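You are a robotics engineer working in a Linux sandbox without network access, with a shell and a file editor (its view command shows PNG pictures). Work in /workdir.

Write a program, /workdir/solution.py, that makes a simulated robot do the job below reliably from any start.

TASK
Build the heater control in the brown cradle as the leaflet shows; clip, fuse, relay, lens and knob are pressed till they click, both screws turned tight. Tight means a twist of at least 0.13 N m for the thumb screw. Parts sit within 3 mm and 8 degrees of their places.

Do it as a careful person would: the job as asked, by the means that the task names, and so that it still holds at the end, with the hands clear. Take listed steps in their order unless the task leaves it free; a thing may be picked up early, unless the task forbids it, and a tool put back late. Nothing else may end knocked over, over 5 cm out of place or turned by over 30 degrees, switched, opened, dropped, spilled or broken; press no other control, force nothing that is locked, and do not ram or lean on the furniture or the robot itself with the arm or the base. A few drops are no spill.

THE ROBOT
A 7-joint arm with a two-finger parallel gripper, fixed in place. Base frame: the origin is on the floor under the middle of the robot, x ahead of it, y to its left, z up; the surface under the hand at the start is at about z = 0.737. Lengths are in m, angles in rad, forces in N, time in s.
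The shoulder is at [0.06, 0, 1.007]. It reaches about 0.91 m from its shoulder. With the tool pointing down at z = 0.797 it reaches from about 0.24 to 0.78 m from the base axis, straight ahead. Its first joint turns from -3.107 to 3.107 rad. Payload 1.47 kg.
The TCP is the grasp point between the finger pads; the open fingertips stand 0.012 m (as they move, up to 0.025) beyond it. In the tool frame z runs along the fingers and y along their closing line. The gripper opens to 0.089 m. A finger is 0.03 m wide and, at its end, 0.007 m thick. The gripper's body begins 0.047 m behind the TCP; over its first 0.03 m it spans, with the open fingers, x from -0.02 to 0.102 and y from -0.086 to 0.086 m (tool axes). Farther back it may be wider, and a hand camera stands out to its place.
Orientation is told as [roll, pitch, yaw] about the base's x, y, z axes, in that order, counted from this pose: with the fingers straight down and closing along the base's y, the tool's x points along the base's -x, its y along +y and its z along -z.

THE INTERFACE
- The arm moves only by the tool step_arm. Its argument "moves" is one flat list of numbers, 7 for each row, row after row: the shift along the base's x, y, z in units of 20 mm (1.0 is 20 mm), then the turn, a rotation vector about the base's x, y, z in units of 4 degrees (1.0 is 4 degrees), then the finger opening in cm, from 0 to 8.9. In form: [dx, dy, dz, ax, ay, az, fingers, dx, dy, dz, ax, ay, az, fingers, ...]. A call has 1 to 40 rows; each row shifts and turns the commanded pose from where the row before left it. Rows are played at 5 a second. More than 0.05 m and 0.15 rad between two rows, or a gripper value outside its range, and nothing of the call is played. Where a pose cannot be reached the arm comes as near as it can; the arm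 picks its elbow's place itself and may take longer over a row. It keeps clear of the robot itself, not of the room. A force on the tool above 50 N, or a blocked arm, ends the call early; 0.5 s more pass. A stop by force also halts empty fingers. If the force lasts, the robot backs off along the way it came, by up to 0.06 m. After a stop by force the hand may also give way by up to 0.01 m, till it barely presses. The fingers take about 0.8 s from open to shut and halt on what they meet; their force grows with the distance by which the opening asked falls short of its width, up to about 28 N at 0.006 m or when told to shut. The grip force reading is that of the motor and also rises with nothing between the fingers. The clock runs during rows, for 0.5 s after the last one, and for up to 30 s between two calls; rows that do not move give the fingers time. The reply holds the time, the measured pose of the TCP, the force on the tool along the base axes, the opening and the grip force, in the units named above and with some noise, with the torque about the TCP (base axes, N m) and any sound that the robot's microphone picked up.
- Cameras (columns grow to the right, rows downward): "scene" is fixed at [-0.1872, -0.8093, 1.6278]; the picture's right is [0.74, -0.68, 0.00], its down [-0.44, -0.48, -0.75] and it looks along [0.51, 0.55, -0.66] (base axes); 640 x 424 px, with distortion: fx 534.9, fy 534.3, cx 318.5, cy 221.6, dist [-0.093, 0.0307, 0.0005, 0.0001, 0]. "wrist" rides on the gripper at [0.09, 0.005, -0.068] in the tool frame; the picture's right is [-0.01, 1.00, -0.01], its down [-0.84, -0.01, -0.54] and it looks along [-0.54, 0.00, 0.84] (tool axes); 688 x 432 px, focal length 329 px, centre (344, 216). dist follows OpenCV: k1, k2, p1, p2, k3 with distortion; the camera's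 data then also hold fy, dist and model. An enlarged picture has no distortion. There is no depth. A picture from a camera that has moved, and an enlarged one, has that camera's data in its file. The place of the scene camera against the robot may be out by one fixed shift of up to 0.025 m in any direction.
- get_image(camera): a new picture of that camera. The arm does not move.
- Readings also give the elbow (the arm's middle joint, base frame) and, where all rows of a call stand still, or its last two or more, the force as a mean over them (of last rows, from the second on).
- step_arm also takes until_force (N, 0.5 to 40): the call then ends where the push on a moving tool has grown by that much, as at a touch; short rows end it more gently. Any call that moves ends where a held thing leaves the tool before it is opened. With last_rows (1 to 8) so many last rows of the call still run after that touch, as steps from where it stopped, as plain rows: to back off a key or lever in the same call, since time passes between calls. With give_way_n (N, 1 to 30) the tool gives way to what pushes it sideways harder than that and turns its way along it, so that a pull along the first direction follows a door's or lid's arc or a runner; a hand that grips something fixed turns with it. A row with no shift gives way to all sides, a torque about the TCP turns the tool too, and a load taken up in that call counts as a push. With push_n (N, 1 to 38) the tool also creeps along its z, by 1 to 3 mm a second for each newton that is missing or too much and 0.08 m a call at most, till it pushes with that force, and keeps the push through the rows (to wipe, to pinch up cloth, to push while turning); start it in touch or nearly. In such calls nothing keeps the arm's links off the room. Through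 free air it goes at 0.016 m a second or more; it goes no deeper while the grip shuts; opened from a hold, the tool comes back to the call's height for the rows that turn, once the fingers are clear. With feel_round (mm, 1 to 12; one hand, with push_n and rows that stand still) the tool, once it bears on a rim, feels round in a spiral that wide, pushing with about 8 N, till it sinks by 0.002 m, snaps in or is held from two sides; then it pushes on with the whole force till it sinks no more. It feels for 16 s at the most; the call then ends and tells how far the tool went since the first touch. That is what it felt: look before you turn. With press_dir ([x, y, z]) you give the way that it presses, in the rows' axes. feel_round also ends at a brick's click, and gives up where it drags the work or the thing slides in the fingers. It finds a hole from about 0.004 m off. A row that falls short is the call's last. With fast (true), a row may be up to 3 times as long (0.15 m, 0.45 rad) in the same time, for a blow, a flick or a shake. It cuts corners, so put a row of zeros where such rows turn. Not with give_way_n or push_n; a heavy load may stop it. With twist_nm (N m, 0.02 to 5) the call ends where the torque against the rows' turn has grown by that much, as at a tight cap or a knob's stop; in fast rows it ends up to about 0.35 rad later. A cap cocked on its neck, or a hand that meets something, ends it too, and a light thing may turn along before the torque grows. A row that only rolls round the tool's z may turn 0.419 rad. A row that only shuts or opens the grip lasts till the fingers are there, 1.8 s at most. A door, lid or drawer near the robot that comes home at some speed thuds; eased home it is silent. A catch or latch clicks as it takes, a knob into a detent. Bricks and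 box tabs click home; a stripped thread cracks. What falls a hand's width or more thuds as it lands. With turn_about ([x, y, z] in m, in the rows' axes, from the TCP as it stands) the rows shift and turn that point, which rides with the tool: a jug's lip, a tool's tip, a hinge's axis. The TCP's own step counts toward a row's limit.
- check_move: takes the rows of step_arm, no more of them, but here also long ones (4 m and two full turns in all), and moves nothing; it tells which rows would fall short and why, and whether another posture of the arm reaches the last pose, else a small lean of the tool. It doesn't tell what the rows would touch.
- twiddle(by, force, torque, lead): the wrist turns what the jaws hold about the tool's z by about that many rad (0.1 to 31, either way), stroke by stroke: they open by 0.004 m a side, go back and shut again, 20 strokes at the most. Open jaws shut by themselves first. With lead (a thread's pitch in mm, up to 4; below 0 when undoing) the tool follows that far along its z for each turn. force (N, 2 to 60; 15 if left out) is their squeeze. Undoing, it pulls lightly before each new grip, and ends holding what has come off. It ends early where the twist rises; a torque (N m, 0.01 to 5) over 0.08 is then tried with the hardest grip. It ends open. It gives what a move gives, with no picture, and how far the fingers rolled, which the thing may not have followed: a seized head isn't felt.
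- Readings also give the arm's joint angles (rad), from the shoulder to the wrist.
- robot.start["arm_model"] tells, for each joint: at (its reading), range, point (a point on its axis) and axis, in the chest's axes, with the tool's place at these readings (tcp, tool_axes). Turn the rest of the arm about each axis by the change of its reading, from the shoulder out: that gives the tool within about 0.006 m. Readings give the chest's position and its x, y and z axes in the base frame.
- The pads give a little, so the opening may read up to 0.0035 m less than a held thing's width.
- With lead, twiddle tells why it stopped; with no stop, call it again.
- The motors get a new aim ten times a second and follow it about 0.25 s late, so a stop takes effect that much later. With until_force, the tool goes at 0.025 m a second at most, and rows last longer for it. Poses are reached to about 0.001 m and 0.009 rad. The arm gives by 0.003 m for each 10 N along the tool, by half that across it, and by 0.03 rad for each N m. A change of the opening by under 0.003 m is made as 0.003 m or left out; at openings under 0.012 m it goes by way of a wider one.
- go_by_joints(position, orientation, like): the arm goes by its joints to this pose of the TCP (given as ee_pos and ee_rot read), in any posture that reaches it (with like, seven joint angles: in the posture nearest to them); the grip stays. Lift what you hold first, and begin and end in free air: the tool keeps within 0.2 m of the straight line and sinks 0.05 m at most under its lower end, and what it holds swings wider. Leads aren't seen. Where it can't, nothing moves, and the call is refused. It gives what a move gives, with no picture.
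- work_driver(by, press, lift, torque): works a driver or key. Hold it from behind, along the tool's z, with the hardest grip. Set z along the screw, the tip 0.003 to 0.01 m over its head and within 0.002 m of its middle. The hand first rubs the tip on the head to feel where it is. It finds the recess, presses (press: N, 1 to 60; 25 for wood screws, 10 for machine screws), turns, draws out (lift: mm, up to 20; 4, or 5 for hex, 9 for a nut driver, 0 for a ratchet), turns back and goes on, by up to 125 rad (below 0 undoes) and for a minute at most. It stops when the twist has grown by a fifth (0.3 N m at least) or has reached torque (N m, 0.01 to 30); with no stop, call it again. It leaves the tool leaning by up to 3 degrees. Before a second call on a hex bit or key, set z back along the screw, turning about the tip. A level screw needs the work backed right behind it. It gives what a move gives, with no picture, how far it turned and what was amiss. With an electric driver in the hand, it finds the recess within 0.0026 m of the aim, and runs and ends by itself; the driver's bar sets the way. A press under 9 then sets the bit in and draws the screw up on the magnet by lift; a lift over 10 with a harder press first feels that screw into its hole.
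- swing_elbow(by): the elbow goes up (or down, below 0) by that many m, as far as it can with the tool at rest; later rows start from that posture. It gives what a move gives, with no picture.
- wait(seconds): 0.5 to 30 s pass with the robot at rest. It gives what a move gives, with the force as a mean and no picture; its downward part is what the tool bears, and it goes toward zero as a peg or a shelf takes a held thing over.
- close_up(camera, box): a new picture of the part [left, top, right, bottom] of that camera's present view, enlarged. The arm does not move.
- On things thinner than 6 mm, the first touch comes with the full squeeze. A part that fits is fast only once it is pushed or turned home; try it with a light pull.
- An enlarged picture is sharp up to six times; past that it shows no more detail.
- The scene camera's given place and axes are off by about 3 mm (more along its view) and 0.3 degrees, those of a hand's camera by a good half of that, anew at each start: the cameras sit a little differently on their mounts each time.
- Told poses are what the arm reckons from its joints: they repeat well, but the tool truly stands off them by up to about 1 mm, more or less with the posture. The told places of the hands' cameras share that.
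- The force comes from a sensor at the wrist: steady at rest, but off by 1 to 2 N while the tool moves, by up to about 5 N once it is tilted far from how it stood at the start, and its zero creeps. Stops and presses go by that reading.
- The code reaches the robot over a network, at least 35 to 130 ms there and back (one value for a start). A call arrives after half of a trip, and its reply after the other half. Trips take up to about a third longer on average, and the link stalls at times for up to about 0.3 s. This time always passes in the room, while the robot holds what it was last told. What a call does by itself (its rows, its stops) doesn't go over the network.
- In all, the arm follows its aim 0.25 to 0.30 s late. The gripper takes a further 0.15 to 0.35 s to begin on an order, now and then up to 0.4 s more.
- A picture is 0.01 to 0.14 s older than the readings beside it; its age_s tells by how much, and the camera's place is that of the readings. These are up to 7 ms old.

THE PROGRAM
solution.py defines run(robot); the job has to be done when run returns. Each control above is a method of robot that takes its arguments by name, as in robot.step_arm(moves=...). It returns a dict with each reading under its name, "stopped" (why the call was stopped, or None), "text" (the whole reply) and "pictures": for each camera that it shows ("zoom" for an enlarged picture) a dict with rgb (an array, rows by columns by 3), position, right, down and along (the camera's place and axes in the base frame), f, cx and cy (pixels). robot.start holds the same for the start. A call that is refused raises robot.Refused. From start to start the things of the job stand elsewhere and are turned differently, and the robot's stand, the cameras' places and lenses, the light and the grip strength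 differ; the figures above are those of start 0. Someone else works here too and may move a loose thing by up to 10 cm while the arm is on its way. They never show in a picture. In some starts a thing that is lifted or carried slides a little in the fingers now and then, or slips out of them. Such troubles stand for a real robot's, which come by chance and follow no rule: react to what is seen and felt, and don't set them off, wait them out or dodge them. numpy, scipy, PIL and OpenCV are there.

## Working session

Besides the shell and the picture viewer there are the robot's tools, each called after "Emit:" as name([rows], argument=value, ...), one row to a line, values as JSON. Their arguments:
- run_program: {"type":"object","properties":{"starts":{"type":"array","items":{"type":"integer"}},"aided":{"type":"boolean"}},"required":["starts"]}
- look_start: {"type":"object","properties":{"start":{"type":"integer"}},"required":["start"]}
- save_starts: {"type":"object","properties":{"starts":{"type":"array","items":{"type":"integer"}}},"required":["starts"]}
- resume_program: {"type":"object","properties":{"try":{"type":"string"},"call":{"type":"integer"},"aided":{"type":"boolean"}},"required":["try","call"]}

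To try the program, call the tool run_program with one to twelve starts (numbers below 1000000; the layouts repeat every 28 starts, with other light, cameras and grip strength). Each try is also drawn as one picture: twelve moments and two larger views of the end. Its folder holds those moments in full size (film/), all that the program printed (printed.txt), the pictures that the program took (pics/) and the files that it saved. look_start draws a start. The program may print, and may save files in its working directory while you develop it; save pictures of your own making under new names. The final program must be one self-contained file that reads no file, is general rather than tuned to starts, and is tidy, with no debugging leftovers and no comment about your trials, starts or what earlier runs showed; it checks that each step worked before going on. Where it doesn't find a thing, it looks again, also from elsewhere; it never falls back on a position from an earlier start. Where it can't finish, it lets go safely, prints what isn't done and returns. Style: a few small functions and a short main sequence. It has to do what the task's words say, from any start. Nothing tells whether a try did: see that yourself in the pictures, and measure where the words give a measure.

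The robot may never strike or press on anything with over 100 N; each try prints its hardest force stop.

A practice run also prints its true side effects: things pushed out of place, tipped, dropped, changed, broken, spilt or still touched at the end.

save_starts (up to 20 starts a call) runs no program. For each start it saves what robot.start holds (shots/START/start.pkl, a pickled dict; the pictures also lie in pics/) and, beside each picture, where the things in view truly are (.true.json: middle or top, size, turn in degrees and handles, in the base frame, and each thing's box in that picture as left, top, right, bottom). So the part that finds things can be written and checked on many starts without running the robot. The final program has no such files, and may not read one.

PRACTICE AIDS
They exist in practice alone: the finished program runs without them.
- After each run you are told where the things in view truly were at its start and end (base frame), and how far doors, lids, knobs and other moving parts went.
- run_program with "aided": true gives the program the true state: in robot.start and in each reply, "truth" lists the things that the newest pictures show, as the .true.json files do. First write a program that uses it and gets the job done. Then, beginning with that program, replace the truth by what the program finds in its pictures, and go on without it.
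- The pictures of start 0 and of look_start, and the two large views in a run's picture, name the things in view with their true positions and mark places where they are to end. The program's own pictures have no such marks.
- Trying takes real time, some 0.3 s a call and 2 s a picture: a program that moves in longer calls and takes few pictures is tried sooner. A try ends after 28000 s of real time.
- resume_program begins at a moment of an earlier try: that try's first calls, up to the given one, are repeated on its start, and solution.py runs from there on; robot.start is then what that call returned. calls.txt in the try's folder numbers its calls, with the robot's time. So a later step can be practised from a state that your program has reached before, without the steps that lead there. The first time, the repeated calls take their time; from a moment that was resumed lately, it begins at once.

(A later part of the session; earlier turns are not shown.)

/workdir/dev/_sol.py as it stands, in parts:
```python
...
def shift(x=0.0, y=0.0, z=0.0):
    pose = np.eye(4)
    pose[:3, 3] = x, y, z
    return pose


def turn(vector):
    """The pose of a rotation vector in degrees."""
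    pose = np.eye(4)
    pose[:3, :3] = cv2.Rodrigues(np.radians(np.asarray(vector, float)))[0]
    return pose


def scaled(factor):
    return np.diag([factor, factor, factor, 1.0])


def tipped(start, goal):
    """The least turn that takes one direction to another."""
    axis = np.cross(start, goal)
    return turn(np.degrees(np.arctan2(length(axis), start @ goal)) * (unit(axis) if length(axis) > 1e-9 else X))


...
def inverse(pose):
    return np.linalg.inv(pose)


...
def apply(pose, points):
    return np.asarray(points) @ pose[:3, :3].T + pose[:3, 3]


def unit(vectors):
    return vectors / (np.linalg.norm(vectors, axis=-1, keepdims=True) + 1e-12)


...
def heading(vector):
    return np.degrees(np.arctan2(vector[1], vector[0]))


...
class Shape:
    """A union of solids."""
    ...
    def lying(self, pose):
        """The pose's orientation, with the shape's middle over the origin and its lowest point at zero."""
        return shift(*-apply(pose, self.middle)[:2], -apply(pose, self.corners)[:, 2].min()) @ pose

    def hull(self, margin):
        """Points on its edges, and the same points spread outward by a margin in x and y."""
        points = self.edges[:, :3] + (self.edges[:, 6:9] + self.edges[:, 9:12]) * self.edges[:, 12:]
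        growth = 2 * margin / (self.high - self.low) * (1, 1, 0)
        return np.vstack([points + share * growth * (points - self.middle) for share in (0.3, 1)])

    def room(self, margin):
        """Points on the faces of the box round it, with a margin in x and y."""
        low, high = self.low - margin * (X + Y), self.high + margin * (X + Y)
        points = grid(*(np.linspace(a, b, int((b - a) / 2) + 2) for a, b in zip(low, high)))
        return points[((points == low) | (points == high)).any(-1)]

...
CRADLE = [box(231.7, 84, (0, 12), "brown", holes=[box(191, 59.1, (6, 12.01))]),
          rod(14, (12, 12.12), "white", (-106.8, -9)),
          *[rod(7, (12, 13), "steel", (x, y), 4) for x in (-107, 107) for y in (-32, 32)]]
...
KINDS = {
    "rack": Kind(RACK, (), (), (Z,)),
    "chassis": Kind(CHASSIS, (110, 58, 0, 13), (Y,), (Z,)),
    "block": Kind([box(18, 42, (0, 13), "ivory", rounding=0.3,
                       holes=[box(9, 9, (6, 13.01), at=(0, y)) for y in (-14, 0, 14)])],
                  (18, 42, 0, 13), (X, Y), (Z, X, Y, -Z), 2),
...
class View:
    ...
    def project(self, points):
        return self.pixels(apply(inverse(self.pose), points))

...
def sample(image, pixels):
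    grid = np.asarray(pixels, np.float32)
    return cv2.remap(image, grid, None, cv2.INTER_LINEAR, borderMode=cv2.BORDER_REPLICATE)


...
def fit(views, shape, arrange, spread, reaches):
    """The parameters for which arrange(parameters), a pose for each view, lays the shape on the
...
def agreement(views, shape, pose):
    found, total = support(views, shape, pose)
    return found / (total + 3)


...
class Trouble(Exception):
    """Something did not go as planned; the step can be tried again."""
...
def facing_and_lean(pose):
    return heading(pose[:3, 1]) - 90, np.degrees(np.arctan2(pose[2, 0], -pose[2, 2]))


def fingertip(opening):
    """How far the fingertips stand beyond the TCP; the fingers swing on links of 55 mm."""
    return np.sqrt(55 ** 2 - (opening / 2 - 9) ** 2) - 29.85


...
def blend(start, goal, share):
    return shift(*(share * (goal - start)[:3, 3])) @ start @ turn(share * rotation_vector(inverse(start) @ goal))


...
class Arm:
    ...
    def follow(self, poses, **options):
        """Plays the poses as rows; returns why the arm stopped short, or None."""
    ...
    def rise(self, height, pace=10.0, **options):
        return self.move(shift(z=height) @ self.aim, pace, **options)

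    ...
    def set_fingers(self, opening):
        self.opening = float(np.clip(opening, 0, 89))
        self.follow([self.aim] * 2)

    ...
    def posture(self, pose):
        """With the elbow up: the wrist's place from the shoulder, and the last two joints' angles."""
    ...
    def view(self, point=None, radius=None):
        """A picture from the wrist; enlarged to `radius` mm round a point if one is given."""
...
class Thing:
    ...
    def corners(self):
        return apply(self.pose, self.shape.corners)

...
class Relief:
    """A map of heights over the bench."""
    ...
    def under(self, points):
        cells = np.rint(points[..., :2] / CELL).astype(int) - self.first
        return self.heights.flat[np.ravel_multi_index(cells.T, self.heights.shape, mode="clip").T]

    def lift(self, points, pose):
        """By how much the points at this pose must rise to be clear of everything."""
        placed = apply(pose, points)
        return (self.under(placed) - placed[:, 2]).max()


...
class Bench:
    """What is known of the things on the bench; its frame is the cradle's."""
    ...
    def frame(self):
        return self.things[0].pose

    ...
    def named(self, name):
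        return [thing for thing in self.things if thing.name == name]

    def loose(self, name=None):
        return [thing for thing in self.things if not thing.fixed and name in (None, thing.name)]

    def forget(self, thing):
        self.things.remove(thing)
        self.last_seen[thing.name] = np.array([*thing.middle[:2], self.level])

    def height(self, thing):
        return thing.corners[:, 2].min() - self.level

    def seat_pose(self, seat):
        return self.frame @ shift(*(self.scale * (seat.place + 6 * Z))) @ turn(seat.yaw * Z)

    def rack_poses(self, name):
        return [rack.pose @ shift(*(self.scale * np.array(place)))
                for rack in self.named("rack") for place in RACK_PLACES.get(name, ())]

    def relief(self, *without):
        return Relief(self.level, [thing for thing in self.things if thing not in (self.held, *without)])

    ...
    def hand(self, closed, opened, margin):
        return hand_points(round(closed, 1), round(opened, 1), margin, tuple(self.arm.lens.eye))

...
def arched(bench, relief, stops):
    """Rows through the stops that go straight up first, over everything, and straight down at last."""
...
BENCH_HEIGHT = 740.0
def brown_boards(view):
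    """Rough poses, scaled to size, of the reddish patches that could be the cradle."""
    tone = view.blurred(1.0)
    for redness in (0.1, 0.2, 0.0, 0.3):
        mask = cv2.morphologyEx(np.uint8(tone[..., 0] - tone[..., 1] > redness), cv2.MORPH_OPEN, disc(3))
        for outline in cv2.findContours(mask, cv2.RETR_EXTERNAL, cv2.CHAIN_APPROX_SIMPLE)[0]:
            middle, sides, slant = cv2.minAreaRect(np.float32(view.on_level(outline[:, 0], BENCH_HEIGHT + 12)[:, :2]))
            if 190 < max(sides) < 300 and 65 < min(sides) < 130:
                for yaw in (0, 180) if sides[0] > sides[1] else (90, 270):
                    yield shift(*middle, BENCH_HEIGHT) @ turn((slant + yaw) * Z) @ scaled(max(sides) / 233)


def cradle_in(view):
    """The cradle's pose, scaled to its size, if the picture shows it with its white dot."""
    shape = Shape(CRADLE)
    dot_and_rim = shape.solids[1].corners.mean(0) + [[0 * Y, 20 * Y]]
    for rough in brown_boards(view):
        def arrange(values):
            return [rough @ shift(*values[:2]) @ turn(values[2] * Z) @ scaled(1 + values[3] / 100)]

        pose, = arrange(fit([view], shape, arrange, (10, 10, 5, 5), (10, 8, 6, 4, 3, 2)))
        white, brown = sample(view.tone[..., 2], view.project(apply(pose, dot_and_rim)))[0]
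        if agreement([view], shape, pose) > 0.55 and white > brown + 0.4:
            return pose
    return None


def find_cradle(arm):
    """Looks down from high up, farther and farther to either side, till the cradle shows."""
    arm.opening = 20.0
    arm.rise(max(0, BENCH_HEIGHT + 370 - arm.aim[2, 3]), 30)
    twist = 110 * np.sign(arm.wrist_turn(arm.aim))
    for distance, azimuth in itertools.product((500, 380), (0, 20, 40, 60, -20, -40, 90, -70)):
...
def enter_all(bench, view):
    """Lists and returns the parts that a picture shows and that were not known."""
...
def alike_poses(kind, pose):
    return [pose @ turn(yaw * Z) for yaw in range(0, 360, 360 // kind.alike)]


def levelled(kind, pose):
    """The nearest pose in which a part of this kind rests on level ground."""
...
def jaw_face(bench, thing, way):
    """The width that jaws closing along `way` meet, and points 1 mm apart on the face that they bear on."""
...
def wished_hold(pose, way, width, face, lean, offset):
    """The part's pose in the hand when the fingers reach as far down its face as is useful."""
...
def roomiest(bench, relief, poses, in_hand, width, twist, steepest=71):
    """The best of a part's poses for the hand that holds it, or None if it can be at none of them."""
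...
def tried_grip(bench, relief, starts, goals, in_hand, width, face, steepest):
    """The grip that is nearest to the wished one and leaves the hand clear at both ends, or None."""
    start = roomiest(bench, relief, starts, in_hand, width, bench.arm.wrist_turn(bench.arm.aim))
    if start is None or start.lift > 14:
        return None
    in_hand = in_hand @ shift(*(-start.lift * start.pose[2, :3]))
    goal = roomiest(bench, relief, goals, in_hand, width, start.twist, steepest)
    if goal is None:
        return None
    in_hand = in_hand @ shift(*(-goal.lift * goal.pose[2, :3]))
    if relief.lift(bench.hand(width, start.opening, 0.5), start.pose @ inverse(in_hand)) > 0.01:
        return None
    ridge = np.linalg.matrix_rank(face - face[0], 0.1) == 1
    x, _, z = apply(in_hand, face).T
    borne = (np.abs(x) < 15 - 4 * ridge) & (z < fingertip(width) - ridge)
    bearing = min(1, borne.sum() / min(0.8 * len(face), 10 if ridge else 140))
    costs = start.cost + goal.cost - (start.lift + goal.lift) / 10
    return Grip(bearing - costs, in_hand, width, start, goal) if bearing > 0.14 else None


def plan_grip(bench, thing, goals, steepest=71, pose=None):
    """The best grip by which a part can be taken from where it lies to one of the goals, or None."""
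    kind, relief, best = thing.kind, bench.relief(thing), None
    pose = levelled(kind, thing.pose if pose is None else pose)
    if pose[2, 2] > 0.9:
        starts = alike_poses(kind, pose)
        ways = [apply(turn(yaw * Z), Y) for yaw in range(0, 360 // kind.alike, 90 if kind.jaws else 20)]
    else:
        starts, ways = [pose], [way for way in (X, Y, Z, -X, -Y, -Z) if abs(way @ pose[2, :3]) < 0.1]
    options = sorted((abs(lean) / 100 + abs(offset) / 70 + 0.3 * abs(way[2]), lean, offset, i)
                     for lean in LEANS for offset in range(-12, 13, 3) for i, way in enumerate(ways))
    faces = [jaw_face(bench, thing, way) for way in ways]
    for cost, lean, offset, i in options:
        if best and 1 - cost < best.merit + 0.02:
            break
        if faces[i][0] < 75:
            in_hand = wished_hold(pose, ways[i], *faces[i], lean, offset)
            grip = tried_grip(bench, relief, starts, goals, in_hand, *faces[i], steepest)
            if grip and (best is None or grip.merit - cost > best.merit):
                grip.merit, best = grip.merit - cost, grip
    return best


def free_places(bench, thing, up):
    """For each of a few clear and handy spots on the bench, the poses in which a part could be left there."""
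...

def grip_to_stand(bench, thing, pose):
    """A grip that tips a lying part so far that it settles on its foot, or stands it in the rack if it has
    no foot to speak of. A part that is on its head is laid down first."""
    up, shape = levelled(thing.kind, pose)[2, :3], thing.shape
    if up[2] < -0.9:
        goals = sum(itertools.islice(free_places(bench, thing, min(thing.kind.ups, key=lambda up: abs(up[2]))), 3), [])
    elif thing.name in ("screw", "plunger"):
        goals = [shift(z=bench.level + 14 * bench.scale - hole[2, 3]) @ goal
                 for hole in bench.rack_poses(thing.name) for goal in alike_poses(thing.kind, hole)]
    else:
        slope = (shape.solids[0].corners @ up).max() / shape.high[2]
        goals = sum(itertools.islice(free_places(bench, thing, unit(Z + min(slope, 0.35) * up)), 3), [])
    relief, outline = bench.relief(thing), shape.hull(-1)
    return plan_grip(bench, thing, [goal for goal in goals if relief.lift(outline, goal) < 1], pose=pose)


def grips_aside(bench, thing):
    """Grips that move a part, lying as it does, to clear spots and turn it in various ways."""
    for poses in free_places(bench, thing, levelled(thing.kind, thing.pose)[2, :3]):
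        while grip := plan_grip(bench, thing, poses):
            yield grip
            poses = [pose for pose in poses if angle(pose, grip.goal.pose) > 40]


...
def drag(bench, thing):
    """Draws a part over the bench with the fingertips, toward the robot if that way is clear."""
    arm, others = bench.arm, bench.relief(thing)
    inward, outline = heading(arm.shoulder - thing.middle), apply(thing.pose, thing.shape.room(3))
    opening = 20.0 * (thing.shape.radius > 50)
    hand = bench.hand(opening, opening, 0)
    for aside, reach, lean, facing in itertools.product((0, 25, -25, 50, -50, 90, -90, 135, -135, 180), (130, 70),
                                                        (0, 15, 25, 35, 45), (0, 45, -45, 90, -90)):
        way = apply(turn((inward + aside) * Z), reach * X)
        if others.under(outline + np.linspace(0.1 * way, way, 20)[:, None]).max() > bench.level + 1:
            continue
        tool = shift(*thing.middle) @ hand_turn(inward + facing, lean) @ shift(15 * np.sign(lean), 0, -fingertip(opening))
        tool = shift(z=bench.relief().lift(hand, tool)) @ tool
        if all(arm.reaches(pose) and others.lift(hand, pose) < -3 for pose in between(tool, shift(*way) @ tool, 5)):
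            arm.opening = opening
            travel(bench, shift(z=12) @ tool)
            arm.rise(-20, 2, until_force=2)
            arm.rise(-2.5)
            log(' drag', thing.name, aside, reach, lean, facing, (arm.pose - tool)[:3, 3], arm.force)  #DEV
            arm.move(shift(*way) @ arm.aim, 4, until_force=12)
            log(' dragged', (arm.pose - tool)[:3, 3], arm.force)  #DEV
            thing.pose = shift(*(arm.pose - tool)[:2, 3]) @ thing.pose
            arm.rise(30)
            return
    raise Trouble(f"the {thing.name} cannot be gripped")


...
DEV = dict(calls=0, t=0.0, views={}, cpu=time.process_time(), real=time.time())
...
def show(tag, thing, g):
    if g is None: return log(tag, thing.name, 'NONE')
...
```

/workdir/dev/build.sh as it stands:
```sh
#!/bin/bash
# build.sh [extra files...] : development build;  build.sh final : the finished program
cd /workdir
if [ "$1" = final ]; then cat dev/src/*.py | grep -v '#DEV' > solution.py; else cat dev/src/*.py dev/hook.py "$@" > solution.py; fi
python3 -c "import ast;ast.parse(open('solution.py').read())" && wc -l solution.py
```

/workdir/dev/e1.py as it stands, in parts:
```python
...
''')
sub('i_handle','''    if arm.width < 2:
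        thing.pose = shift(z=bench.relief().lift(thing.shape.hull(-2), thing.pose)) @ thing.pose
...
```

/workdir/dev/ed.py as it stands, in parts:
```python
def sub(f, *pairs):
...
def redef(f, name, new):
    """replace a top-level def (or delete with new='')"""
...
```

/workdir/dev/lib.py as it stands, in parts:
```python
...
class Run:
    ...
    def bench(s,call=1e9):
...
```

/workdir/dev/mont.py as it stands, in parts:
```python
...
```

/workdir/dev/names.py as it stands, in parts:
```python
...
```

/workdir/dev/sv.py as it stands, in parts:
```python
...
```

View /workdir/pics/m.png

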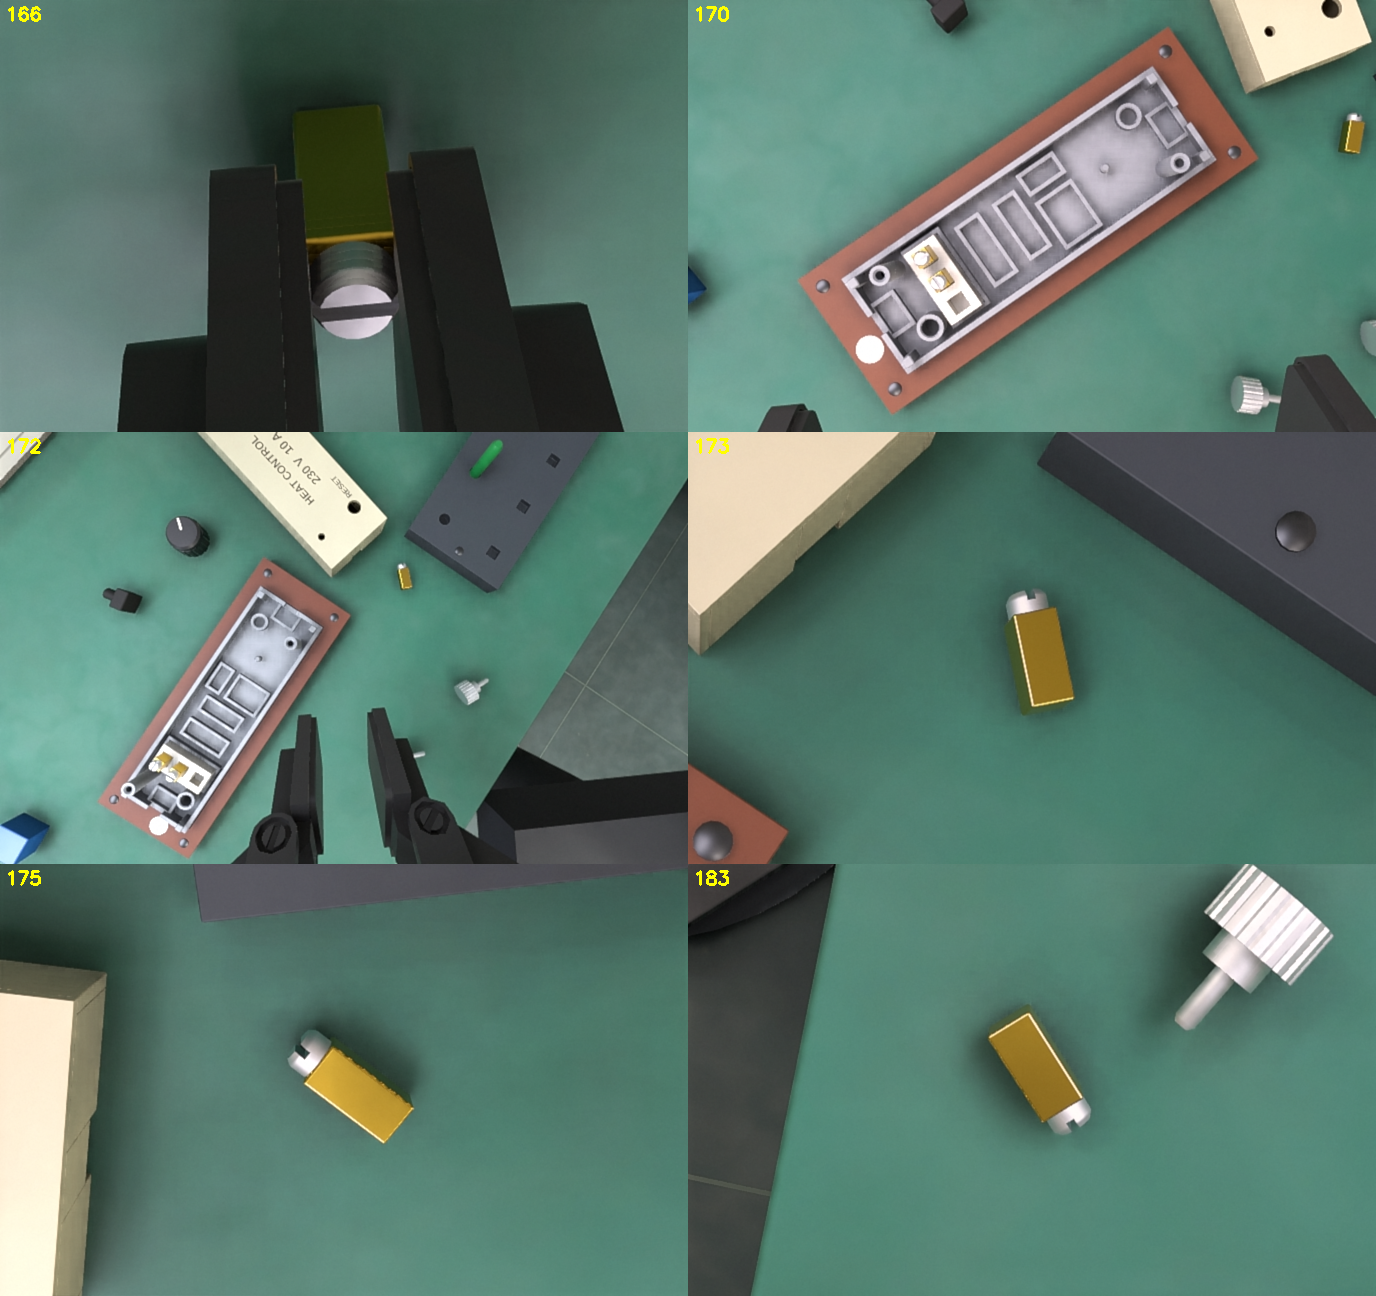

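```bash
cd /workdir/dev && cat > t.py <<'E'
from lib import *
import _sol
r=Run('036_start8'); print([(s['call'],s['tag']) for s in r.states][-6:]); b=r.bench(198)
t=b.loose('terminal')[0]; print(apply(inverse(b.frame),t.middle), t.pose[2,:3], b.height(t), b.scale)
pose=levelled(t.kind,t.pose); print(pose)
up=pose[2,:3]; shape=t.shape
slope = (shape.solids[0].corners @ up).max() / shape.high[2]; print(slope)
P=list(free_places(b,t,up)); print([len(p) for p in P])
relief=b.relief(t)
for way in (Y,Z):
    w,face=jaw_face(b,t,way); print(way,w,len(face))
    for lean in (0,40):
        ih=wished_hold(pose,way,w,face,lean,0)
        s=roomiest(b,relief,[pose],ih,w,0); print(lean, s and (s.lift,s.opening), tried_grip(b,relief,[pose],P[0],ih,w,face,71))
        if s:
            ih=ih@shift(*(-s.lift*s.pose[2,:3])); x,_,z=apply(ih,face).T; print(z.min(),z.max(),fingertip(w), relief.lift(b.hand(w,s.opening,.5),s.pose@inverse(ih)))
E
python3 t.py
```

```text
[(156, 'before terminal'), (168, 'during terminal'), (181, 'during terminal'), (197, 'during terminal'), (204, 'during terminal'), (207, 'during terminal')]
[ 138.39 -173.      3.71] [1. 0. 0.] 0.0 0.9267066514869893
[[ -0.     0.1    0.99 272.26]
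 [  0.    -0.99   0.1  205.54]
 [  1.     0.     0.   739.  ]
 [  0.     0.     0.     1.  ]]
0.19047619047670275
[12, 12, 12, 12, 12, 12, 12, 12]
[0. 1. 0.] 7.413653211895914 112
0 None None
40 None None
[0. 0. 1.] 19.460839681226776 25
0 None None
40 None None
```

```bash
cd /workdir/dev && cat > t.py <<'E'
from lib import *
import _sol
r=Run('036_start8'); b=r.bench(168); 
b.forget(b.held); b.held=None
t,=enter_all(b,r.view(175)); print(apply(inverse(b.frame),t.middle), t.middle-b.arm.shoulder, t.pose[2,:3], b.height(t), b.scale)
pose=levelled(t.kind,t.pose)
up=pose[2,:3]; shape=t.shape
P=list(free_places(b,t,up)); print([len(p) for p in P])
G=sum(itertools.islice(free_places(b,t,unit(Z+.19*up)),3),[])
relief=b.relief(t); print(len(G), [round(relief.lift(shape.hull(-1),g),2) for g in G][:5])
for way in (Y,-Y):
    w,face=jaw_face(b,t,way); print(way,w,len(face))
    for lean in (-30,-20,-10,0,50,60):
      for off in (-12,0,12):
        ih=wished_hold(pose,way,w,face,lean,off)
        s=roomiest(b,relief,[pose],ih,w,0)
        if s:
            ih2=ih@shift(*(-s.lift*s.pose[2,:3])); x,_,z=apply(ih2,face).T; g=roomiest(b,relief,G,ih2,w,0); gr=tried_grip(b,relief,[pose],G,ih,w,face,71)
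            print(lean,off,round(s.lift,1),((abs(x)<15)&(z<fingertip(w))).sum(), g and (round(g.lift,1),np.round(facing_and_lean(g.pose@inverse(ih2)))), gr and gr.merit)
        else: print(lean,off,'none',np.round(b.arm.posture(pose@inverse(ih))[1:]))
E
python3 t.py
```

```text
[157.28 -56.55   3.71] [ 308.72  286.68 -268.2 ] [ 1. -0. -0.] 0.0 0.9267066514869893
[12, 12, 12, 12, 12, 12, 12, 12]
36 [np.float64(-0.06), np.float64(-0.06), np.float64(-0.06), np.float64(-0.06), np.float64(-0.06)]
[0. 1. 0.] 7.413653211895914 112
-30 -12 23.5 0 (0, array([-240.,   49.])) None
-30 0 15.6 5 (np.float64(3.9), array([-240.,   49.])) None
-30 12 16.4 24 (np.float64(15.5), array([-240.,   49.])) None
-20 -12 24.1 0 (0, array([-60.,  59.])) None
-20 0 13.6 9 (np.float64(5.7), array([-60.,  59.])) None
-20 12 13.6 36 (np.float64(17.5), array([-60.,  59.])) None
-10 -12 21.4 0 (0, array([-60.,  69.])) None
-10 0 10.7 43 (np.float64(10.7), array([-60.,  69.])) None
-10 12 10.7 49 (np.float64(22.5), array([-60.,  69.])) None
0 -12 6.7 66 None None
0 0 7.6 96 None None
0 12 7.6 66 None None
50 -12 none [-42. 165.]
50 0 none [-42. 165.]
50 12 none [-43. 166.]
60 -12 none [-56. 173.]
60 0 none [-56. 173.]
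60 12 none [-57. 174.]
[-0. -1. -0.] 7.413653211895914 112
-30 -12 none [ 18. -36.]
-30 0 none [ 18. -37.]
-30 12 none [ 17. -37.]
-20 -12 none [ 13. -59.]
-20 0 none [ 13. -61.]
-20 12 none [ 13. -63.]
-10 -12 none [  14. -118.]
-10 0 none [  14. -120.]
-10 12 none [  15. -123.]
0 -12 7.6 66 None None
0 0 7.6 96 None None
0 12 6.7 66 None None
50 -12 none [  89. -164.]
50 0 none [  91. -164.]
50 12 none [  93. -164.]
60 -12 none [ 102. -164.]
60 0 none [ 104. -163.]
60 12 none [ 106. -163.]
```

```bash
cd /workdir/dev && cat > t.py <<'E'
from lib import *
import _sol
r=Run('036_start8'); b=r.bench(168); DEV['verbose']=1
b.forget(b.held); b.held=None
t,=enter_all(b,r.view(175))
for g in itertools.islice(grips_aside(b,t),4):
    show('aside',t,g); show('   stand',t,grip_to_stand(b,t,g.goal.pose))
pose=g.goal.pose; up=pose[2,:3]; shape=t.shape
G=sum(itertools.islice(free_places(b,t,unit(Z+.19*up)),3),[])
relief=b.relief(t)
for way in (Y,-Y):
    w,face=jaw_face(b,t,way); print(way,w,len(face))
    for lean in (-15,-10):
      for off in (-12,-9,-6,6,9,12):
        ih=wished_hold(pose,way,w,face,lean,off)
        s=roomiest(b,relief,[pose],ih,w,0)
        if s:
            ih2=ih@shift(*(-s.lift*s.pose[2,:3])); x,_,z=apply(ih2,face).T; g=roomiest(b,relief,G,ih2,w,0); gr=tried_grip(b,relief,[pose],G,ih,w,face,71)
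            print(lean,off,round(s.lift,1),((abs(x)<15)&(z<fingertip(w))).sum(), g and (round(g.lift,1),np.round(facing_and_lean(g.pose@inverse(ih2)))), gr and gr.merit)
        else: print(lean,off,'none',np.round(b.arm.posture(pose@inverse(ih))[1:]))
E
python3 t.py
```

```text
identify 175 174 terminal [ 1. -0. -0.] 4 [0.83 0.79 0.93 0.96] terminal [ 1. -0.  0.] 4 [0.79 0.78 0.94 0.92]
aside terminal merit 0.89 w 7.4 mid [ 1.9 -0.  22.6] | f/l [-173.   -0.] lift 7.6 gap 8 tw 36 | f/l [-180.    0.] lift 0.0 gap 8 tw 33
   stand terminal NONE
aside terminal merit 0.87 w 7.4 mid [ 1.9 -0.  22.6] | f/l [-173.   -0.] lift 7.6 gap 8 tw 36 | f/l [-240.    0.] lift 0.0 gap 8 tw 93
   stand terminal NONE
aside terminal merit 0.86 w 7.4 mid [ 1.9 -0.  22.6] | f/l [-173.   -0.] lift 7.6 gap 8 tw 36 | f/l [-120.    0.] lift 0.0 gap 8 tw -27
   stand terminal NONE
aside terminal merit 0.84 w 7.4 mid [ 1.9 -0.  22.6] | f/l [-173.   -0.] lift 7.6 gap 8 tw 36 | f/l [60.  0.] lift 0.0 gap 8 tw 153
   stand terminal NONE
[0. 1. 0.] 7.413653211895914 112
-15 -12 none [ 21. 133.]
-15 -9 none [ 21. 134.]
-15 -6 none [ 21. 134.]
-15 6 none [ 22. 136.]
-15 9 none [ 22. 136.]
-15 12 none [ 23. 137.]
-10 -12 10.7 12 (0, array([-60.,  69.])) None
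-10 -9 10.7 18 (np.float64(1.9), array([-60.,  69.])) None
-10 -6 10.7 27 (np.float64(4.8), array([-60.,  69.])) None
-10 6 10.7 59 (np.float64(16.6), array([-60.,  69.])) None
-10 9 10.7 58 (np.float64(19.5), array([-60.,  69.])) None
-10 12 10.7 49 (np.float64(22.5), array([-60.,  69.])) None
[-0. -1. -0.] 7.413653211895914 112
-15 -12 12.2 0 None None
-15 -9 12.2 2 None None
-15 -6 12.2 6 None None
-15 6 12.2 44 None None
-15 9 12.2 48 None None
-15 12 12.2 42 None None
-10 -12 10.7 12 None None
-10 -9 10.7 18 None None
-10 -6 10.7 27 None None
-10 6 10.7 59 None None
-10 9 10.7 58 None None
-10 12 10.7 49 None None
```

```bash
cd /workdir/dev && python3 sv.py 036_start12 33 36 39; grep cal ../runs/036_start12/log.txt
```

```text
[30 t46 c1 r31] cal [ 0.79  0.16 -0.98  0.03  0.14  0.05  0.33  1.57  0.68 -0.84  0.02 -0.25 -0.05] [0.74 0.78 0.76 0.78 0.69 0.74 0.78 0.87 0.85 0.86 0.8  0.79]
[39 t75 c2 r46] Traceback (most recent call last):
```

View /workdir/pics/m.png

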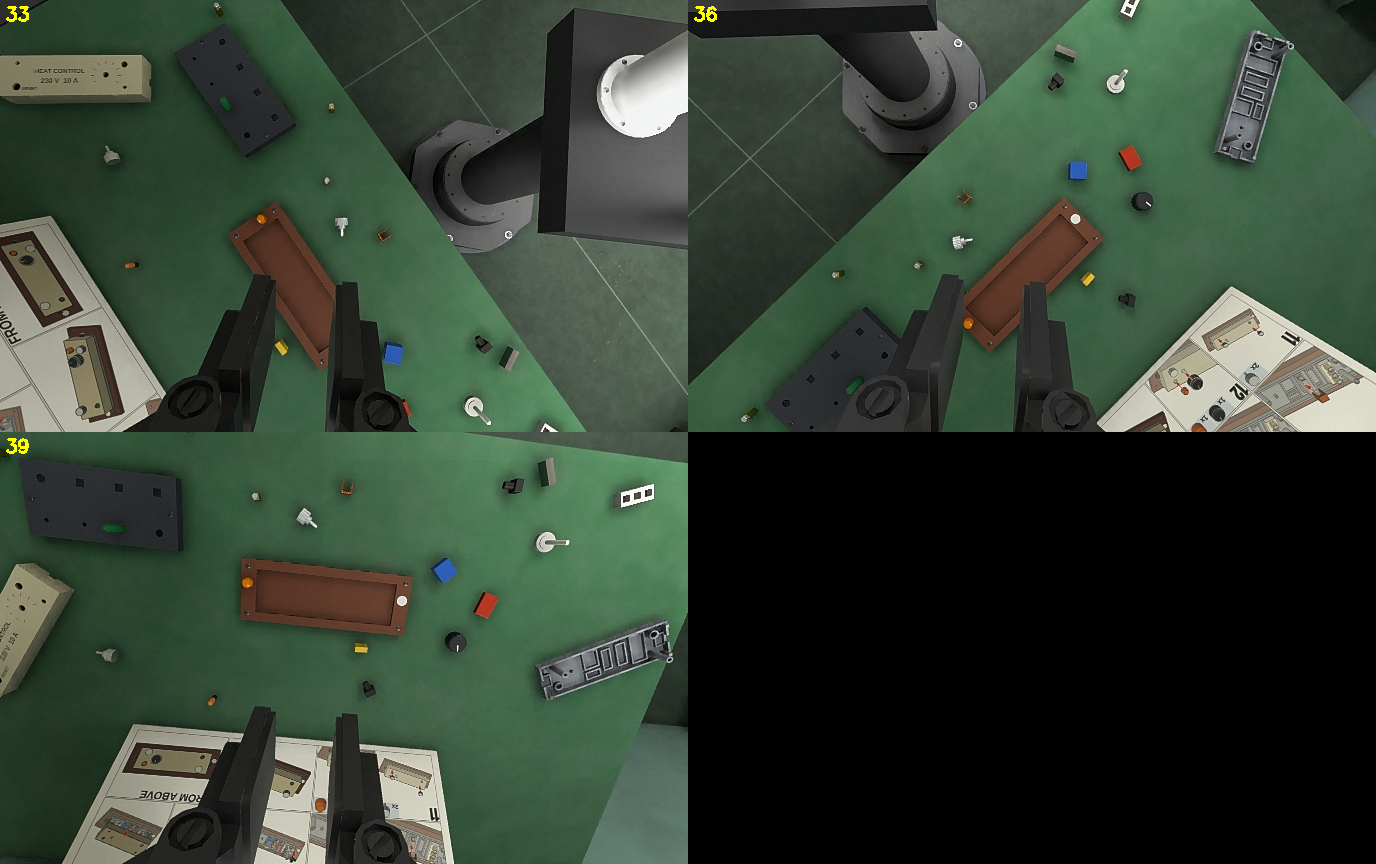

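```bash
cd /workdir/dev && cat > e.py <<'E'
from ed import *
sub('f_setup','''                for yaw in (0, 180) if sides[0] > sides[1] else (90, 270):
                    yield shift(*middle, BENCH_HEIGHT) @ turn((slant + yaw) * Z) @ scaled(max(sides) / 233)
''','''                yield shift(*middle, BENCH_HEIGHT) @ turn((slant + 90 * (sides[0] < sides[1])) * Z) @ scaled(max(sides) / 233)
''')
redef('f_setup','cradle_in','''
def cradle_in(view):
    """The cradle's pose, scaled to its size, if the picture shows it. Its white dot tells its ends apart;
    where parts lying on it leave that in doubt, its front is the side toward the robot."""
    shape = Shape(CRADLE)

    def likelihood(pose):
        dot_and_rim = apply(pose, shape.solids[1].corners.mean(0) + [[0 * Y, 20 * Y]])
        white, brown = sample(view.tone[..., 2], view.project(dot_and_rim))[0]
        return white > brown + 0.4, pose[:3, 1] @ pose[:3, 3]

    for rough in brown_boards(view):
        def arrange(values):
            return [rough @ shift(*values[:2]) @ turn(values[2] * Z) @ scaled(1 + values[3] / 100)]

        pose, = arrange(fit([view], shape, arrange, (10, 10, 5, 5), (10, 8, 6, 4, 3, 2)))
        if agreement([view], shape, pose) > 0.55:
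            return max(pose, pose @ turn(180 * Z), key=likelihood)
    return None
''')
sub('h_grip','unit(Z + min(slope, 0.35) * up)','unit(Z + slope * up)',
 'slope = (shape.solids[0].corners @ up).max() / shape.high[2]','slope = np.clip((shape.solids[0].corners @ up).max() / shape.high[2], 0.26, 0.35)')
sub('i_handle','''        if others.under(outline + np.linspace(0.1 * way, way, 20)[:, None]).max() > bench.level + 1:
''','''        track = outline + np.linspace(0.1 * way, way, 20)[:, None]
        if others.under(track).max() > bench.level + 1 or bench.edge_distance(thing.middle + way) < 70:
''')
sub('e_bench','''    def seat_pose(self''','''    def edge_distance(self, point):
        return min(min(at - low, high - at) for at, (low, high) in zip(apply(inverse(self.frame), point), self.AREA))

    def seat_pose(self''')
E
python3 e.py && cat > t.py <<'E'
from lib import *
import _sol
# every kind, every way of lying, three scales: is there a way to stand it up?
r=Run('036_start8')
for sc in (.92,1.,1.08):
  b0=r.bench(168); b=Bench(b0.arm,b0.frame,sc); b.things+= [Thing('rack',b.shapes['rack'],b0.named('rack')[0].pose,True),b0.named('leaflet')[0]]
  out=[]
  for name,kind in KINDS.items():
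    ups=[u for u in kind.ups if u[2]<.9]
    if kind.jaws and kind.alike==1: ups+=[-u for u in ups if u[2]==0]
    for up in ups:
        sh=b.shapes[name]; best=None
        for yaw in (0,90,180,270):
            t=Thing(name,sh,b.frame@shift(-200,60)@turn(yaw*Z)@sh.lying(tipped(up,Z))); b.things.append(t)
            g=grip_to_stand(b,t,t.pose); b.things.pop()
            if g and (best is None or g.merit>best.merit): best=g
        out.append(f"{name}{up.round().astype(int).tolist()} "+(f"{best.merit:.2f} {facing_and_lean(best.start.pose@inverse(best.in_hand))[1]:.0f}>{facing_and_lean(best.goal.pose@inverse(best.in_hand))[1]:.0f}" if best else 'NONE'))
  print(sc,'; '.join(out).replace(', ',','))
for run in sorted(glob.glob('/workdir/runs/03[346]_*')):
    r=Run(run.split('/')[-1]); ns=sorted(r.views)[:3]
    if ns[0]<20: print(run[-11:],[(n,None if (p:=cradle_in(r.view(n))) is None else round(heading(p[:3,0]))) for n in ns[:2]])
E
time python3 t.py
```

```text
0.92 block[1,0,0] 0.57 -5>66; block[0,1,0] 0.78 -10>61; block[0,0,-1] NONE; terminal[1,0,0] -0.19 -5>70; terminal[0,0,-1] -0.28 -25>65; cut-out[1,0,0] -0.05 -10>65; cut-out[0,1,0] 0.75 -15>56; cut-out[-1,0,0] -0.05 -10>65; cut-out[0,-1,0] 0.75 -15>56; clip[0,1,0] 0.33 -5>66; clip[1,0,0] 0.34 -5>66; clip[0,0,-1] NONE; capacitor[0,1,0] -0.12 -5>70; capacitor[1,0,0] 0.74 -10>61; relay[1,0,0] 0.75 -15>56; fuse[1,0,0] 0.10 -10>65; fuse[0,1,0] 0.78 -10>61; grommet[0,1,0] 0.65 -5>66; grommet[1,0,0] 0.06 -10>64; grommet[0,-1,0] 0.65 -5>66; grommet[-1,0,0] 0.69 -15>59; plunger[1,0,0] NONE; spindle[1,0,0] 0.41 -20>68; lamp[1,0,0] NONE; screw[1,0,0] -0.01 -20>70; screw[0,0,-1] NONE; knob[1,0,0] 0.73 -10>61; knob[0,0,-1] 0.14 -20>70; lens[1,0,0] 0.13 -5>68; lens[0,0,-1] NONE
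1.0 block[1,0,0] 0.68 -10>61; block[0,1,0] 0.83 -10>61; block[0,0,-1] -0.26 -20>70; terminal[1,0,0] -0.11 -10>65; terminal[0,0,-1] -0.21 -25>65; cut-out[1,0,0] 0.04 -10>65; cut-out[0,1,0] 0.78 -10>61; cut-out[-1,0,0] 0.04 -10>65; cut-out[0,-1,0] 0.78 -10>61; clip[0,1,0] 0.40 -5>66; clip[1,0,0] 0.37 -10>61; clip[0,0,-1] -0.39 -25>65; capacitor[0,1,0] -0.01 -10>65; capacitor[1,0,0] 0.74 -10>61; relay[1,0,0] 0.78 -10>61; fuse[1,0,0] 0.29 -10>65; fuse[0,1,0] 0.83 -10>61; grommet[0,1,0] 0.74 -10>61; grommet[1,0,0] 0.14 -5>69; grommet[0,-1,0] 0.74 -10>61; grommet[-1,0,0] 0.69 -15>59; plunger[1,0,0] NONE; spindle[1,0,0] 0.45 -20>68; lamp[1,0,0] NONE; screw[1,0,0] 0.41 -20>70; screw[0,0,-1] NONE; knob[1,0,0] 0.74 -10>61; knob[0,0,-1] 0.27 -25>65; lens[1,0,0] 0.26 -5>68; lens[0,0,-1] NONE
1.08 block[1,0,0] 0.73 -10>61; block[0,1,0] 0.83 -10>61; block[0,0,-1] -0.13 -20>70; terminal[1,0,0] -0.01 -10>65; terminal[0,0,-1] -0.16 -25>65; cut-out[1,0,0] 0.18 -10>65; cut-out[0,1,0] 0.83 -10>61; cut-out[-1,0,0] 0.18 -10>65; cut-out[0,-1,0] 0.83 -10>61; clip[0,1,0] 0.58 -5>66; clip[1,0,0] 0.39 -10>61; clip[0,0,-1] -0.27 -25>65; capacitor[0,1,0] 0.12 -10>65; capacitor[1,0,0] 0.74 -10>61; relay[1,0,0] 0.78 -10>61; fuse[1,0,0] 0.53 -10>65; fuse[0,1,0] 0.83 -10>61; grommet[0,1,0] 0.74 -10>61; grommet[1,0,0] 0.34 -10>64; grommet[0,-1,0] 0.74 -10>61; grommet[-1,0,0] 0.69 -15>59; plunger[1,0,0] NONE; spindle[1,0,0] 0.50 -20>68; lamp[1,0,0] -0.09 -5>70; screw[1,0,0] 0.53 -20>70; screw[0,0,-1] NONE; knob[1,0,0] 0.74 -10>61; knob[0,0,-1] 0.44 -20>70; lens[1,0,0] 0.37 -5>68; lens[0,0,-1] NONE
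034_start11 [(4, None), (6, -41)]
034_start12 [(4, None), (6, -49)]
/034_start5 [(4, -89), (6, None)]
/034_start7 [(4, None), (6, -49)]
/034_start8 [(4, None), (6, None)]
/034_start9 [(4, -91), (6, None)]
036_start11 [(5, None), (7, -41)]
036_start12 [(4, None), (6, -49)]
036_start13 [(4, None), (6, -51)]
/036_start8 [(4, None), (6, None)]
real	2m52.280s
user	2m52.642s
sys	0m0.172s
```

```bash
cd /workdir/dev && cat > e.py <<'E'
from ed import *
sub('e_bench','''    def relief(self, *without):
        return Relief(self.level, [''','''    def relief(self, *without, sink=0.0):
        return Relief(self.level - sink, [''')
sub('h_grip','kind, relief, best = thing.kind, bench.relief(thing), None','kind, relief, best = thing.kind, bench.relief(thing, sink=0.9), None')
redef('h_grip','grip_to_stand','''
def grip_to_stand(bench, thing, pose):
    """A grip that tips a lying part so far that it settles on its foot, or stands it in the rack if it has
    no foot to speak of. A part that is on its head is laid down first."""
    up, shape = levelled(thing.kind, pose)[2, :3], thing.shape
    if up[2] < -0.9:
        rest, slope = min(thing.kind.ups, key=lambda up: abs(up[2])), 0.35
    else:
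        rest, slope = Z, np.clip((shape.solids[0].corners @ up).max() / shape.high[2], 0.26, 0.35)
    if rest[2] and thing.name in ("screw", "plunger"):
        goals = [shift(z=bench.level + 14 * bench.scale - hole[2, 3]) @ goal
                 for hole in bench.rack_poses(thing.name) for goal in alike_poses(thing.kind, hole)]
    else:
        goals = sum(itertools.islice(free_places(bench, thing, unit(rest + slope * up)), 3), [])
    relief, outline = bench.relief(thing), shape.hull(-1)
    return plan_grip(bench, thing, [goal for goal in goals if relief.lift(outline, goal) < 1], pose=pose)
''')
E
python3 e.py && cat > t.py <<'E'
from lib import *
import _sol
for run,sc in (('036_start8',.92),('036_start11',1.),('034_start9',1.08),('036_start13',.92)):
  b0=Run(run).bench(168); b=Bench(b0.arm,b0.frame,sc); b.things+= [Thing('rack',b.shapes['rack'],b0.named('rack')[0].pose,True),b0.named('leaflet')[0]]
  out=[]
  for name,kind in KINDS.items():
    for up in [u for u in kind.ups if u[2]<-.9 or u[2]<.9 and name in('plunger','lamp','terminal','screw')]:
        sh=b.shapes[name]; best=None
        for yaw in (0,90,180,270):
            t=Thing(name,sh,b.frame@shift(-200,60)@turn(yaw*Z)@sh.lying(tipped(up,Z))); b.things.append(t)
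            g=grip_to_stand(b,t,t.pose); b.things.pop()
            if g and (best is None or g.merit>best.merit): best=g
        out.append(f"{name}{up.round().astype(int).tolist()} "+(f"{best.merit:.2f} {facing_and_lean(best.start.pose@inverse(best.in_hand))[1]:.0f}>{facing_and_lean(best.goal.pose@inverse(best.in_hand))[1]:.0f}" if best else 'NONE'))
  print(sc,'; '.join(out).replace(', ',','))
E
time python3 t.py
```

```text
0.92 block[0,0,-1] 0.63 -5>66; terminal[1,0,0] -0.04 -10>65; terminal[0,0,-1] 0.51 -5>66; clip[0,0,-1] 0.51 -5>66; plunger[1,0,0] NONE; lamp[1,0,0] -0.15 -5>70; screw[1,0,0] 0.40 -20>70; screw[0,0,-1] 0.34 -5>66; knob[0,0,-1] 0.78 -10>61; lens[0,0,-1] 0.48 -5>66
1.0 block[0,0,-1] 0.73 -10>61; terminal[1,0,0] 0.04 -10>65; terminal[0,0,-1] 0.45 -10>61; clip[0,0,-1] 0.54 -5>66; plunger[1,0,0] NONE; lamp[1,0,0] 0.57 -5>70; screw[1,0,0] 0.53 -20>70; screw[0,0,-1] 0.44 -5>66; knob[0,0,-1] 0.77 -10>61; lens[0,0,-1] 0.53 -5>66
1.08 block[0,0,-1] 0.73 -10>61; terminal[1,0,0] 0.17 -10>65; terminal[0,0,-1] 0.46 -10>61; clip[0,0,-1] 0.63 -10>61; plunger[1,0,0] -0.28 -20>70; lamp[1,0,0] 0.61 -5>70; screw[1,0,0] 0.53 -25>65; screw[0,0,-1] 0.45 -5>66; knob[0,0,-1] 0.82 -10>61; lens[0,0,-1] 0.53 -5>66
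0.92 block[0,0,-1] 0.63 -5>66; terminal[1,0,0] -0.04 -10>65; terminal[0,0,-1] 0.50 -5>66; clip[0,0,-1] 0.50 -5>66; plunger[1,0,0] NONE; lamp[1,0,0] -0.16 -5>70; screw[1,0,0] 0.40 -20>70; screw[0,0,-1] 0.34 -5>66; knob[0,0,-1] 0.78 -10>61; lens[0,0,-1] 0.48 -5>66
real	1m35.688s
user	1m36.391s
sys	0m0.112s
```

```bash
cd /workdir/dev && cat > t.py <<'E'
from lib import *
import _sol
b0=Run('036_start11').bench(168); b=Bench(b0.arm,b0.frame,1.); b.things+= [Thing('rack',b.shapes['rack'],b0.named('rack')[0].pose,True),b0.named('leaflet')[0]]
sh=b.shapes['plunger']
for yaw in (0,90):
  t=Thing('plunger',sh,b.frame@shift(-200,60)@turn(yaw*Z)@sh.lying(tipped(X,Z))); pose=levelled(t.kind,t.pose)
  G=[shift(z=b.level + 14 * b.scale - hole[2, 3]) @ goal for hole in b.rack_poses(t.name) for goal in alike_poses(t.kind, hole)]
  relief=b.relief(t,sink=.9); print([round(float(relief.lift(sh.hull(-1),g)),1) for g in G])
  for way in (Y,-Y):
    w,face=jaw_face(b,t,way); print(way,w,len(face))
    for lean in (-20,):
      for off in (-12,-9,-6,-3,0):
        ih=wished_hold(pose,way,w,face,lean,off)
        s=roomiest(b,relief,[pose],ih,w,0)
        if s:
            ih2=ih@shift(*(-s.lift*s.pose[2,:3])); x,_,z=apply(ih2,face).T; g=roomiest(b,relief,G,ih2,w,0); gr=tried_grip(b,relief,[pose],G,ih,w,face,71)
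            print(lean,off,round(s.lift,1),((abs(x)<15)&(z<fingertip(w))).sum(),((abs(x)<11)&(z<fingertip(w)-1)).sum(), g and (round(g.lift,1),np.round(facing_and_lean(g.pose@inverse(ih2)))), gr and gr.merit)
        else: print(lean,off,'none',np.round(b.arm.posture(pose@inverse(ih))[1:]))
E
python3 t.py
```

```text
[-6.1, -6.1, -6.1, -6.1, -6.1, -6.1, -6.1, -6.1, -6.1, -6.1, -6.1, -6.1, -6.1, -6.1, -6.1, -6.1, -6.1, -6.1]
[0. 1. 0.] 8.3 23
-20 -12 9.5 0 0 (0, array([-61.,  70.])) None
-20 -9 9.5 0 0 (0, array([-61.,  70.])) None
-20 -6 9.5 0 0 (0, array([79., 70.])) None
-20 -3 9.5 1 0 (0, array([79., 70.])) None
-20 0 9.5 4 1 (0, array([79., 70.])) None
[-0. -1. -0.] 8.3 23
-20 -12 9.5 0 0 None None
-20 -9 9.5 0 0 None None
-20 -6 9.5 0 0 None None
-20 -3 9.5 1 0 None None
-20 0 9.5 4 1 None None
[-6.1, -6.1, -6.1, -6.1, -6.1, -6.1, -6.1, -6.1, -6.1, -6.1, -6.1, -6.1, -6.1, -6.1, -6.1, -6.1, -6.1, -6.1]
[0. 1. 0.] 8.3 23
-20 -12 none [   9. -103.]
-20 -9 none [   9. -105.]
-20 -6 none [   9. -107.]
-20 -3 none [   9. -109.]
-20 0 none [   9. -112.]
[-0. -1. -0.] 8.3 23
-20 -12 9.5 0 0 None None
-20 -9 9.5 0 0 None None
-20 -6 9.5 0 0 None None
-20 -3 9.5 1 0 None None
-20 0 9.5 4 1 None None
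```

```bash
cd /workdir/dev && cat > e.py <<'E'
from ed import *
sub('h_grip','15 - 4 * ridge)','15 - 4 * ridge * abs(in_hand[2, 2]))')
E
python3 e.py; sed -i 's/(-12,-9,-6,-3,0)/(0,3,6,9,12)/; s/for yaw in (0,90)/for yaw in (0,)/; s/for way in (Y,-Y)/for way in (Y,)/' t.py; python3 t.py; sed -i 's/b0.frame,1.)/b0.frame,.92)/' t.py; python3 t.py
cat > chaos.py <<'E'
PATIENCE=60
_bring=bring; DONE=set(); RNG=np.random.default_rng(5)
def bring(bench,goal,hosts=()):
    arm,thing=bench.arm,bench.held
    if id(bench.seat) not in DONE and hosts!=('rack',) and thing.name!='screw': chaos(bench,goal)
    return _bring(bench,goal,hosts)
_ss=start_screw
def start_screw(bench,goal,hosts):
    if id(bench.seat) not in DONE: chaos(bench,goal)
    return _ss(bench,goal,hosts)
def chaos(bench,goal):
    arm,thing=bench.arm,bench.held; DONE.add(id(bench.seat))
    above = shift(z=max(0, bench.relief().lift(thing.shape.room(2), goal)) + 8.5)
    rows=arched(bench,bench.relief(),[arm.aim,above@goal@inverse(bench.in_hand)])
    ok=[i for i,p in enumerate(rows) if i>1 and np.any(np.abs(apply(inverse(bench.frame),rows[min(i+2,len(rows)-1)][:3,3])[:2])>(150,75)) and bench.edge_distance(p[:3,3])>60]
    k=int(RNG.choice(ok)) if ok else 2
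    if arm.follow(rows[:k]): raise Trouble('real slip')
    arm.opening=min(89,arm.width+14); arm.follow([blend(arm.aim,rows[min(k+1,len(rows)-1)],s/4) for s in (1,2,3,4)]); arm.rise(40); arm.set_fingers(0)
    raise Trouble('TEST DROP')
E
./build.sh dev/chaos.py && python3 names.py
```

```text
[-6.1, -6.1, -6.1, -6.1, -6.1, -6.1, -6.1, -6.1, -6.1, -6.1, -6.1, -6.1, -6.1, -6.1, -6.1, -6.1, -6.1, -6.1]
[0. 1. 0.] 8.3 23
-20 0 9.5 4 1 (0, array([79., 70.])) None
-20 3 9.5 8 1 (0, array([-61.,  70.])) 0.13128851218194082
-20 6 9.5 9 1 (0, array([-261.,   70.])) 0.12737082846132197
-20 9 9.5 9 1 (np.float64(0.7), array([-261.,   70.])) 0.027379390987878227
-20 12 9.5 9 1 (np.float64(3.7), array([-261.,   70.])) 0.027390379282876798
[-5.6, -5.6, -5.6, -5.6, -5.6, -5.6, -5.6, -5.6, -5.6, -5.6, -5.6, -5.6, -5.6, -5.6, -5.6, -5.6, -5.6, -5.6]
[0. 1. 0.] 7.636000000000001 21
-20 0 9.9 3 0 (0, array([79., 70.])) None
-20 3 9.9 6 0 (0, array([79., 70.])) 0.03121156240123718
-20 6 9.9 8 0 (0, array([79., 70.])) -0.06870455551879912
-20 9 9.9 8 0 (np.float64(2.6), array([79., 70.])) -0.06861840306028061
-20 12 9.9 7 0 (np.float64(5.6), array([79., 70.])) -0.06852996958679475
2169 solution.py
undefined set() unused {'__init__', '_', 'os', 'run', 'sys', 'pose_key'}
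```

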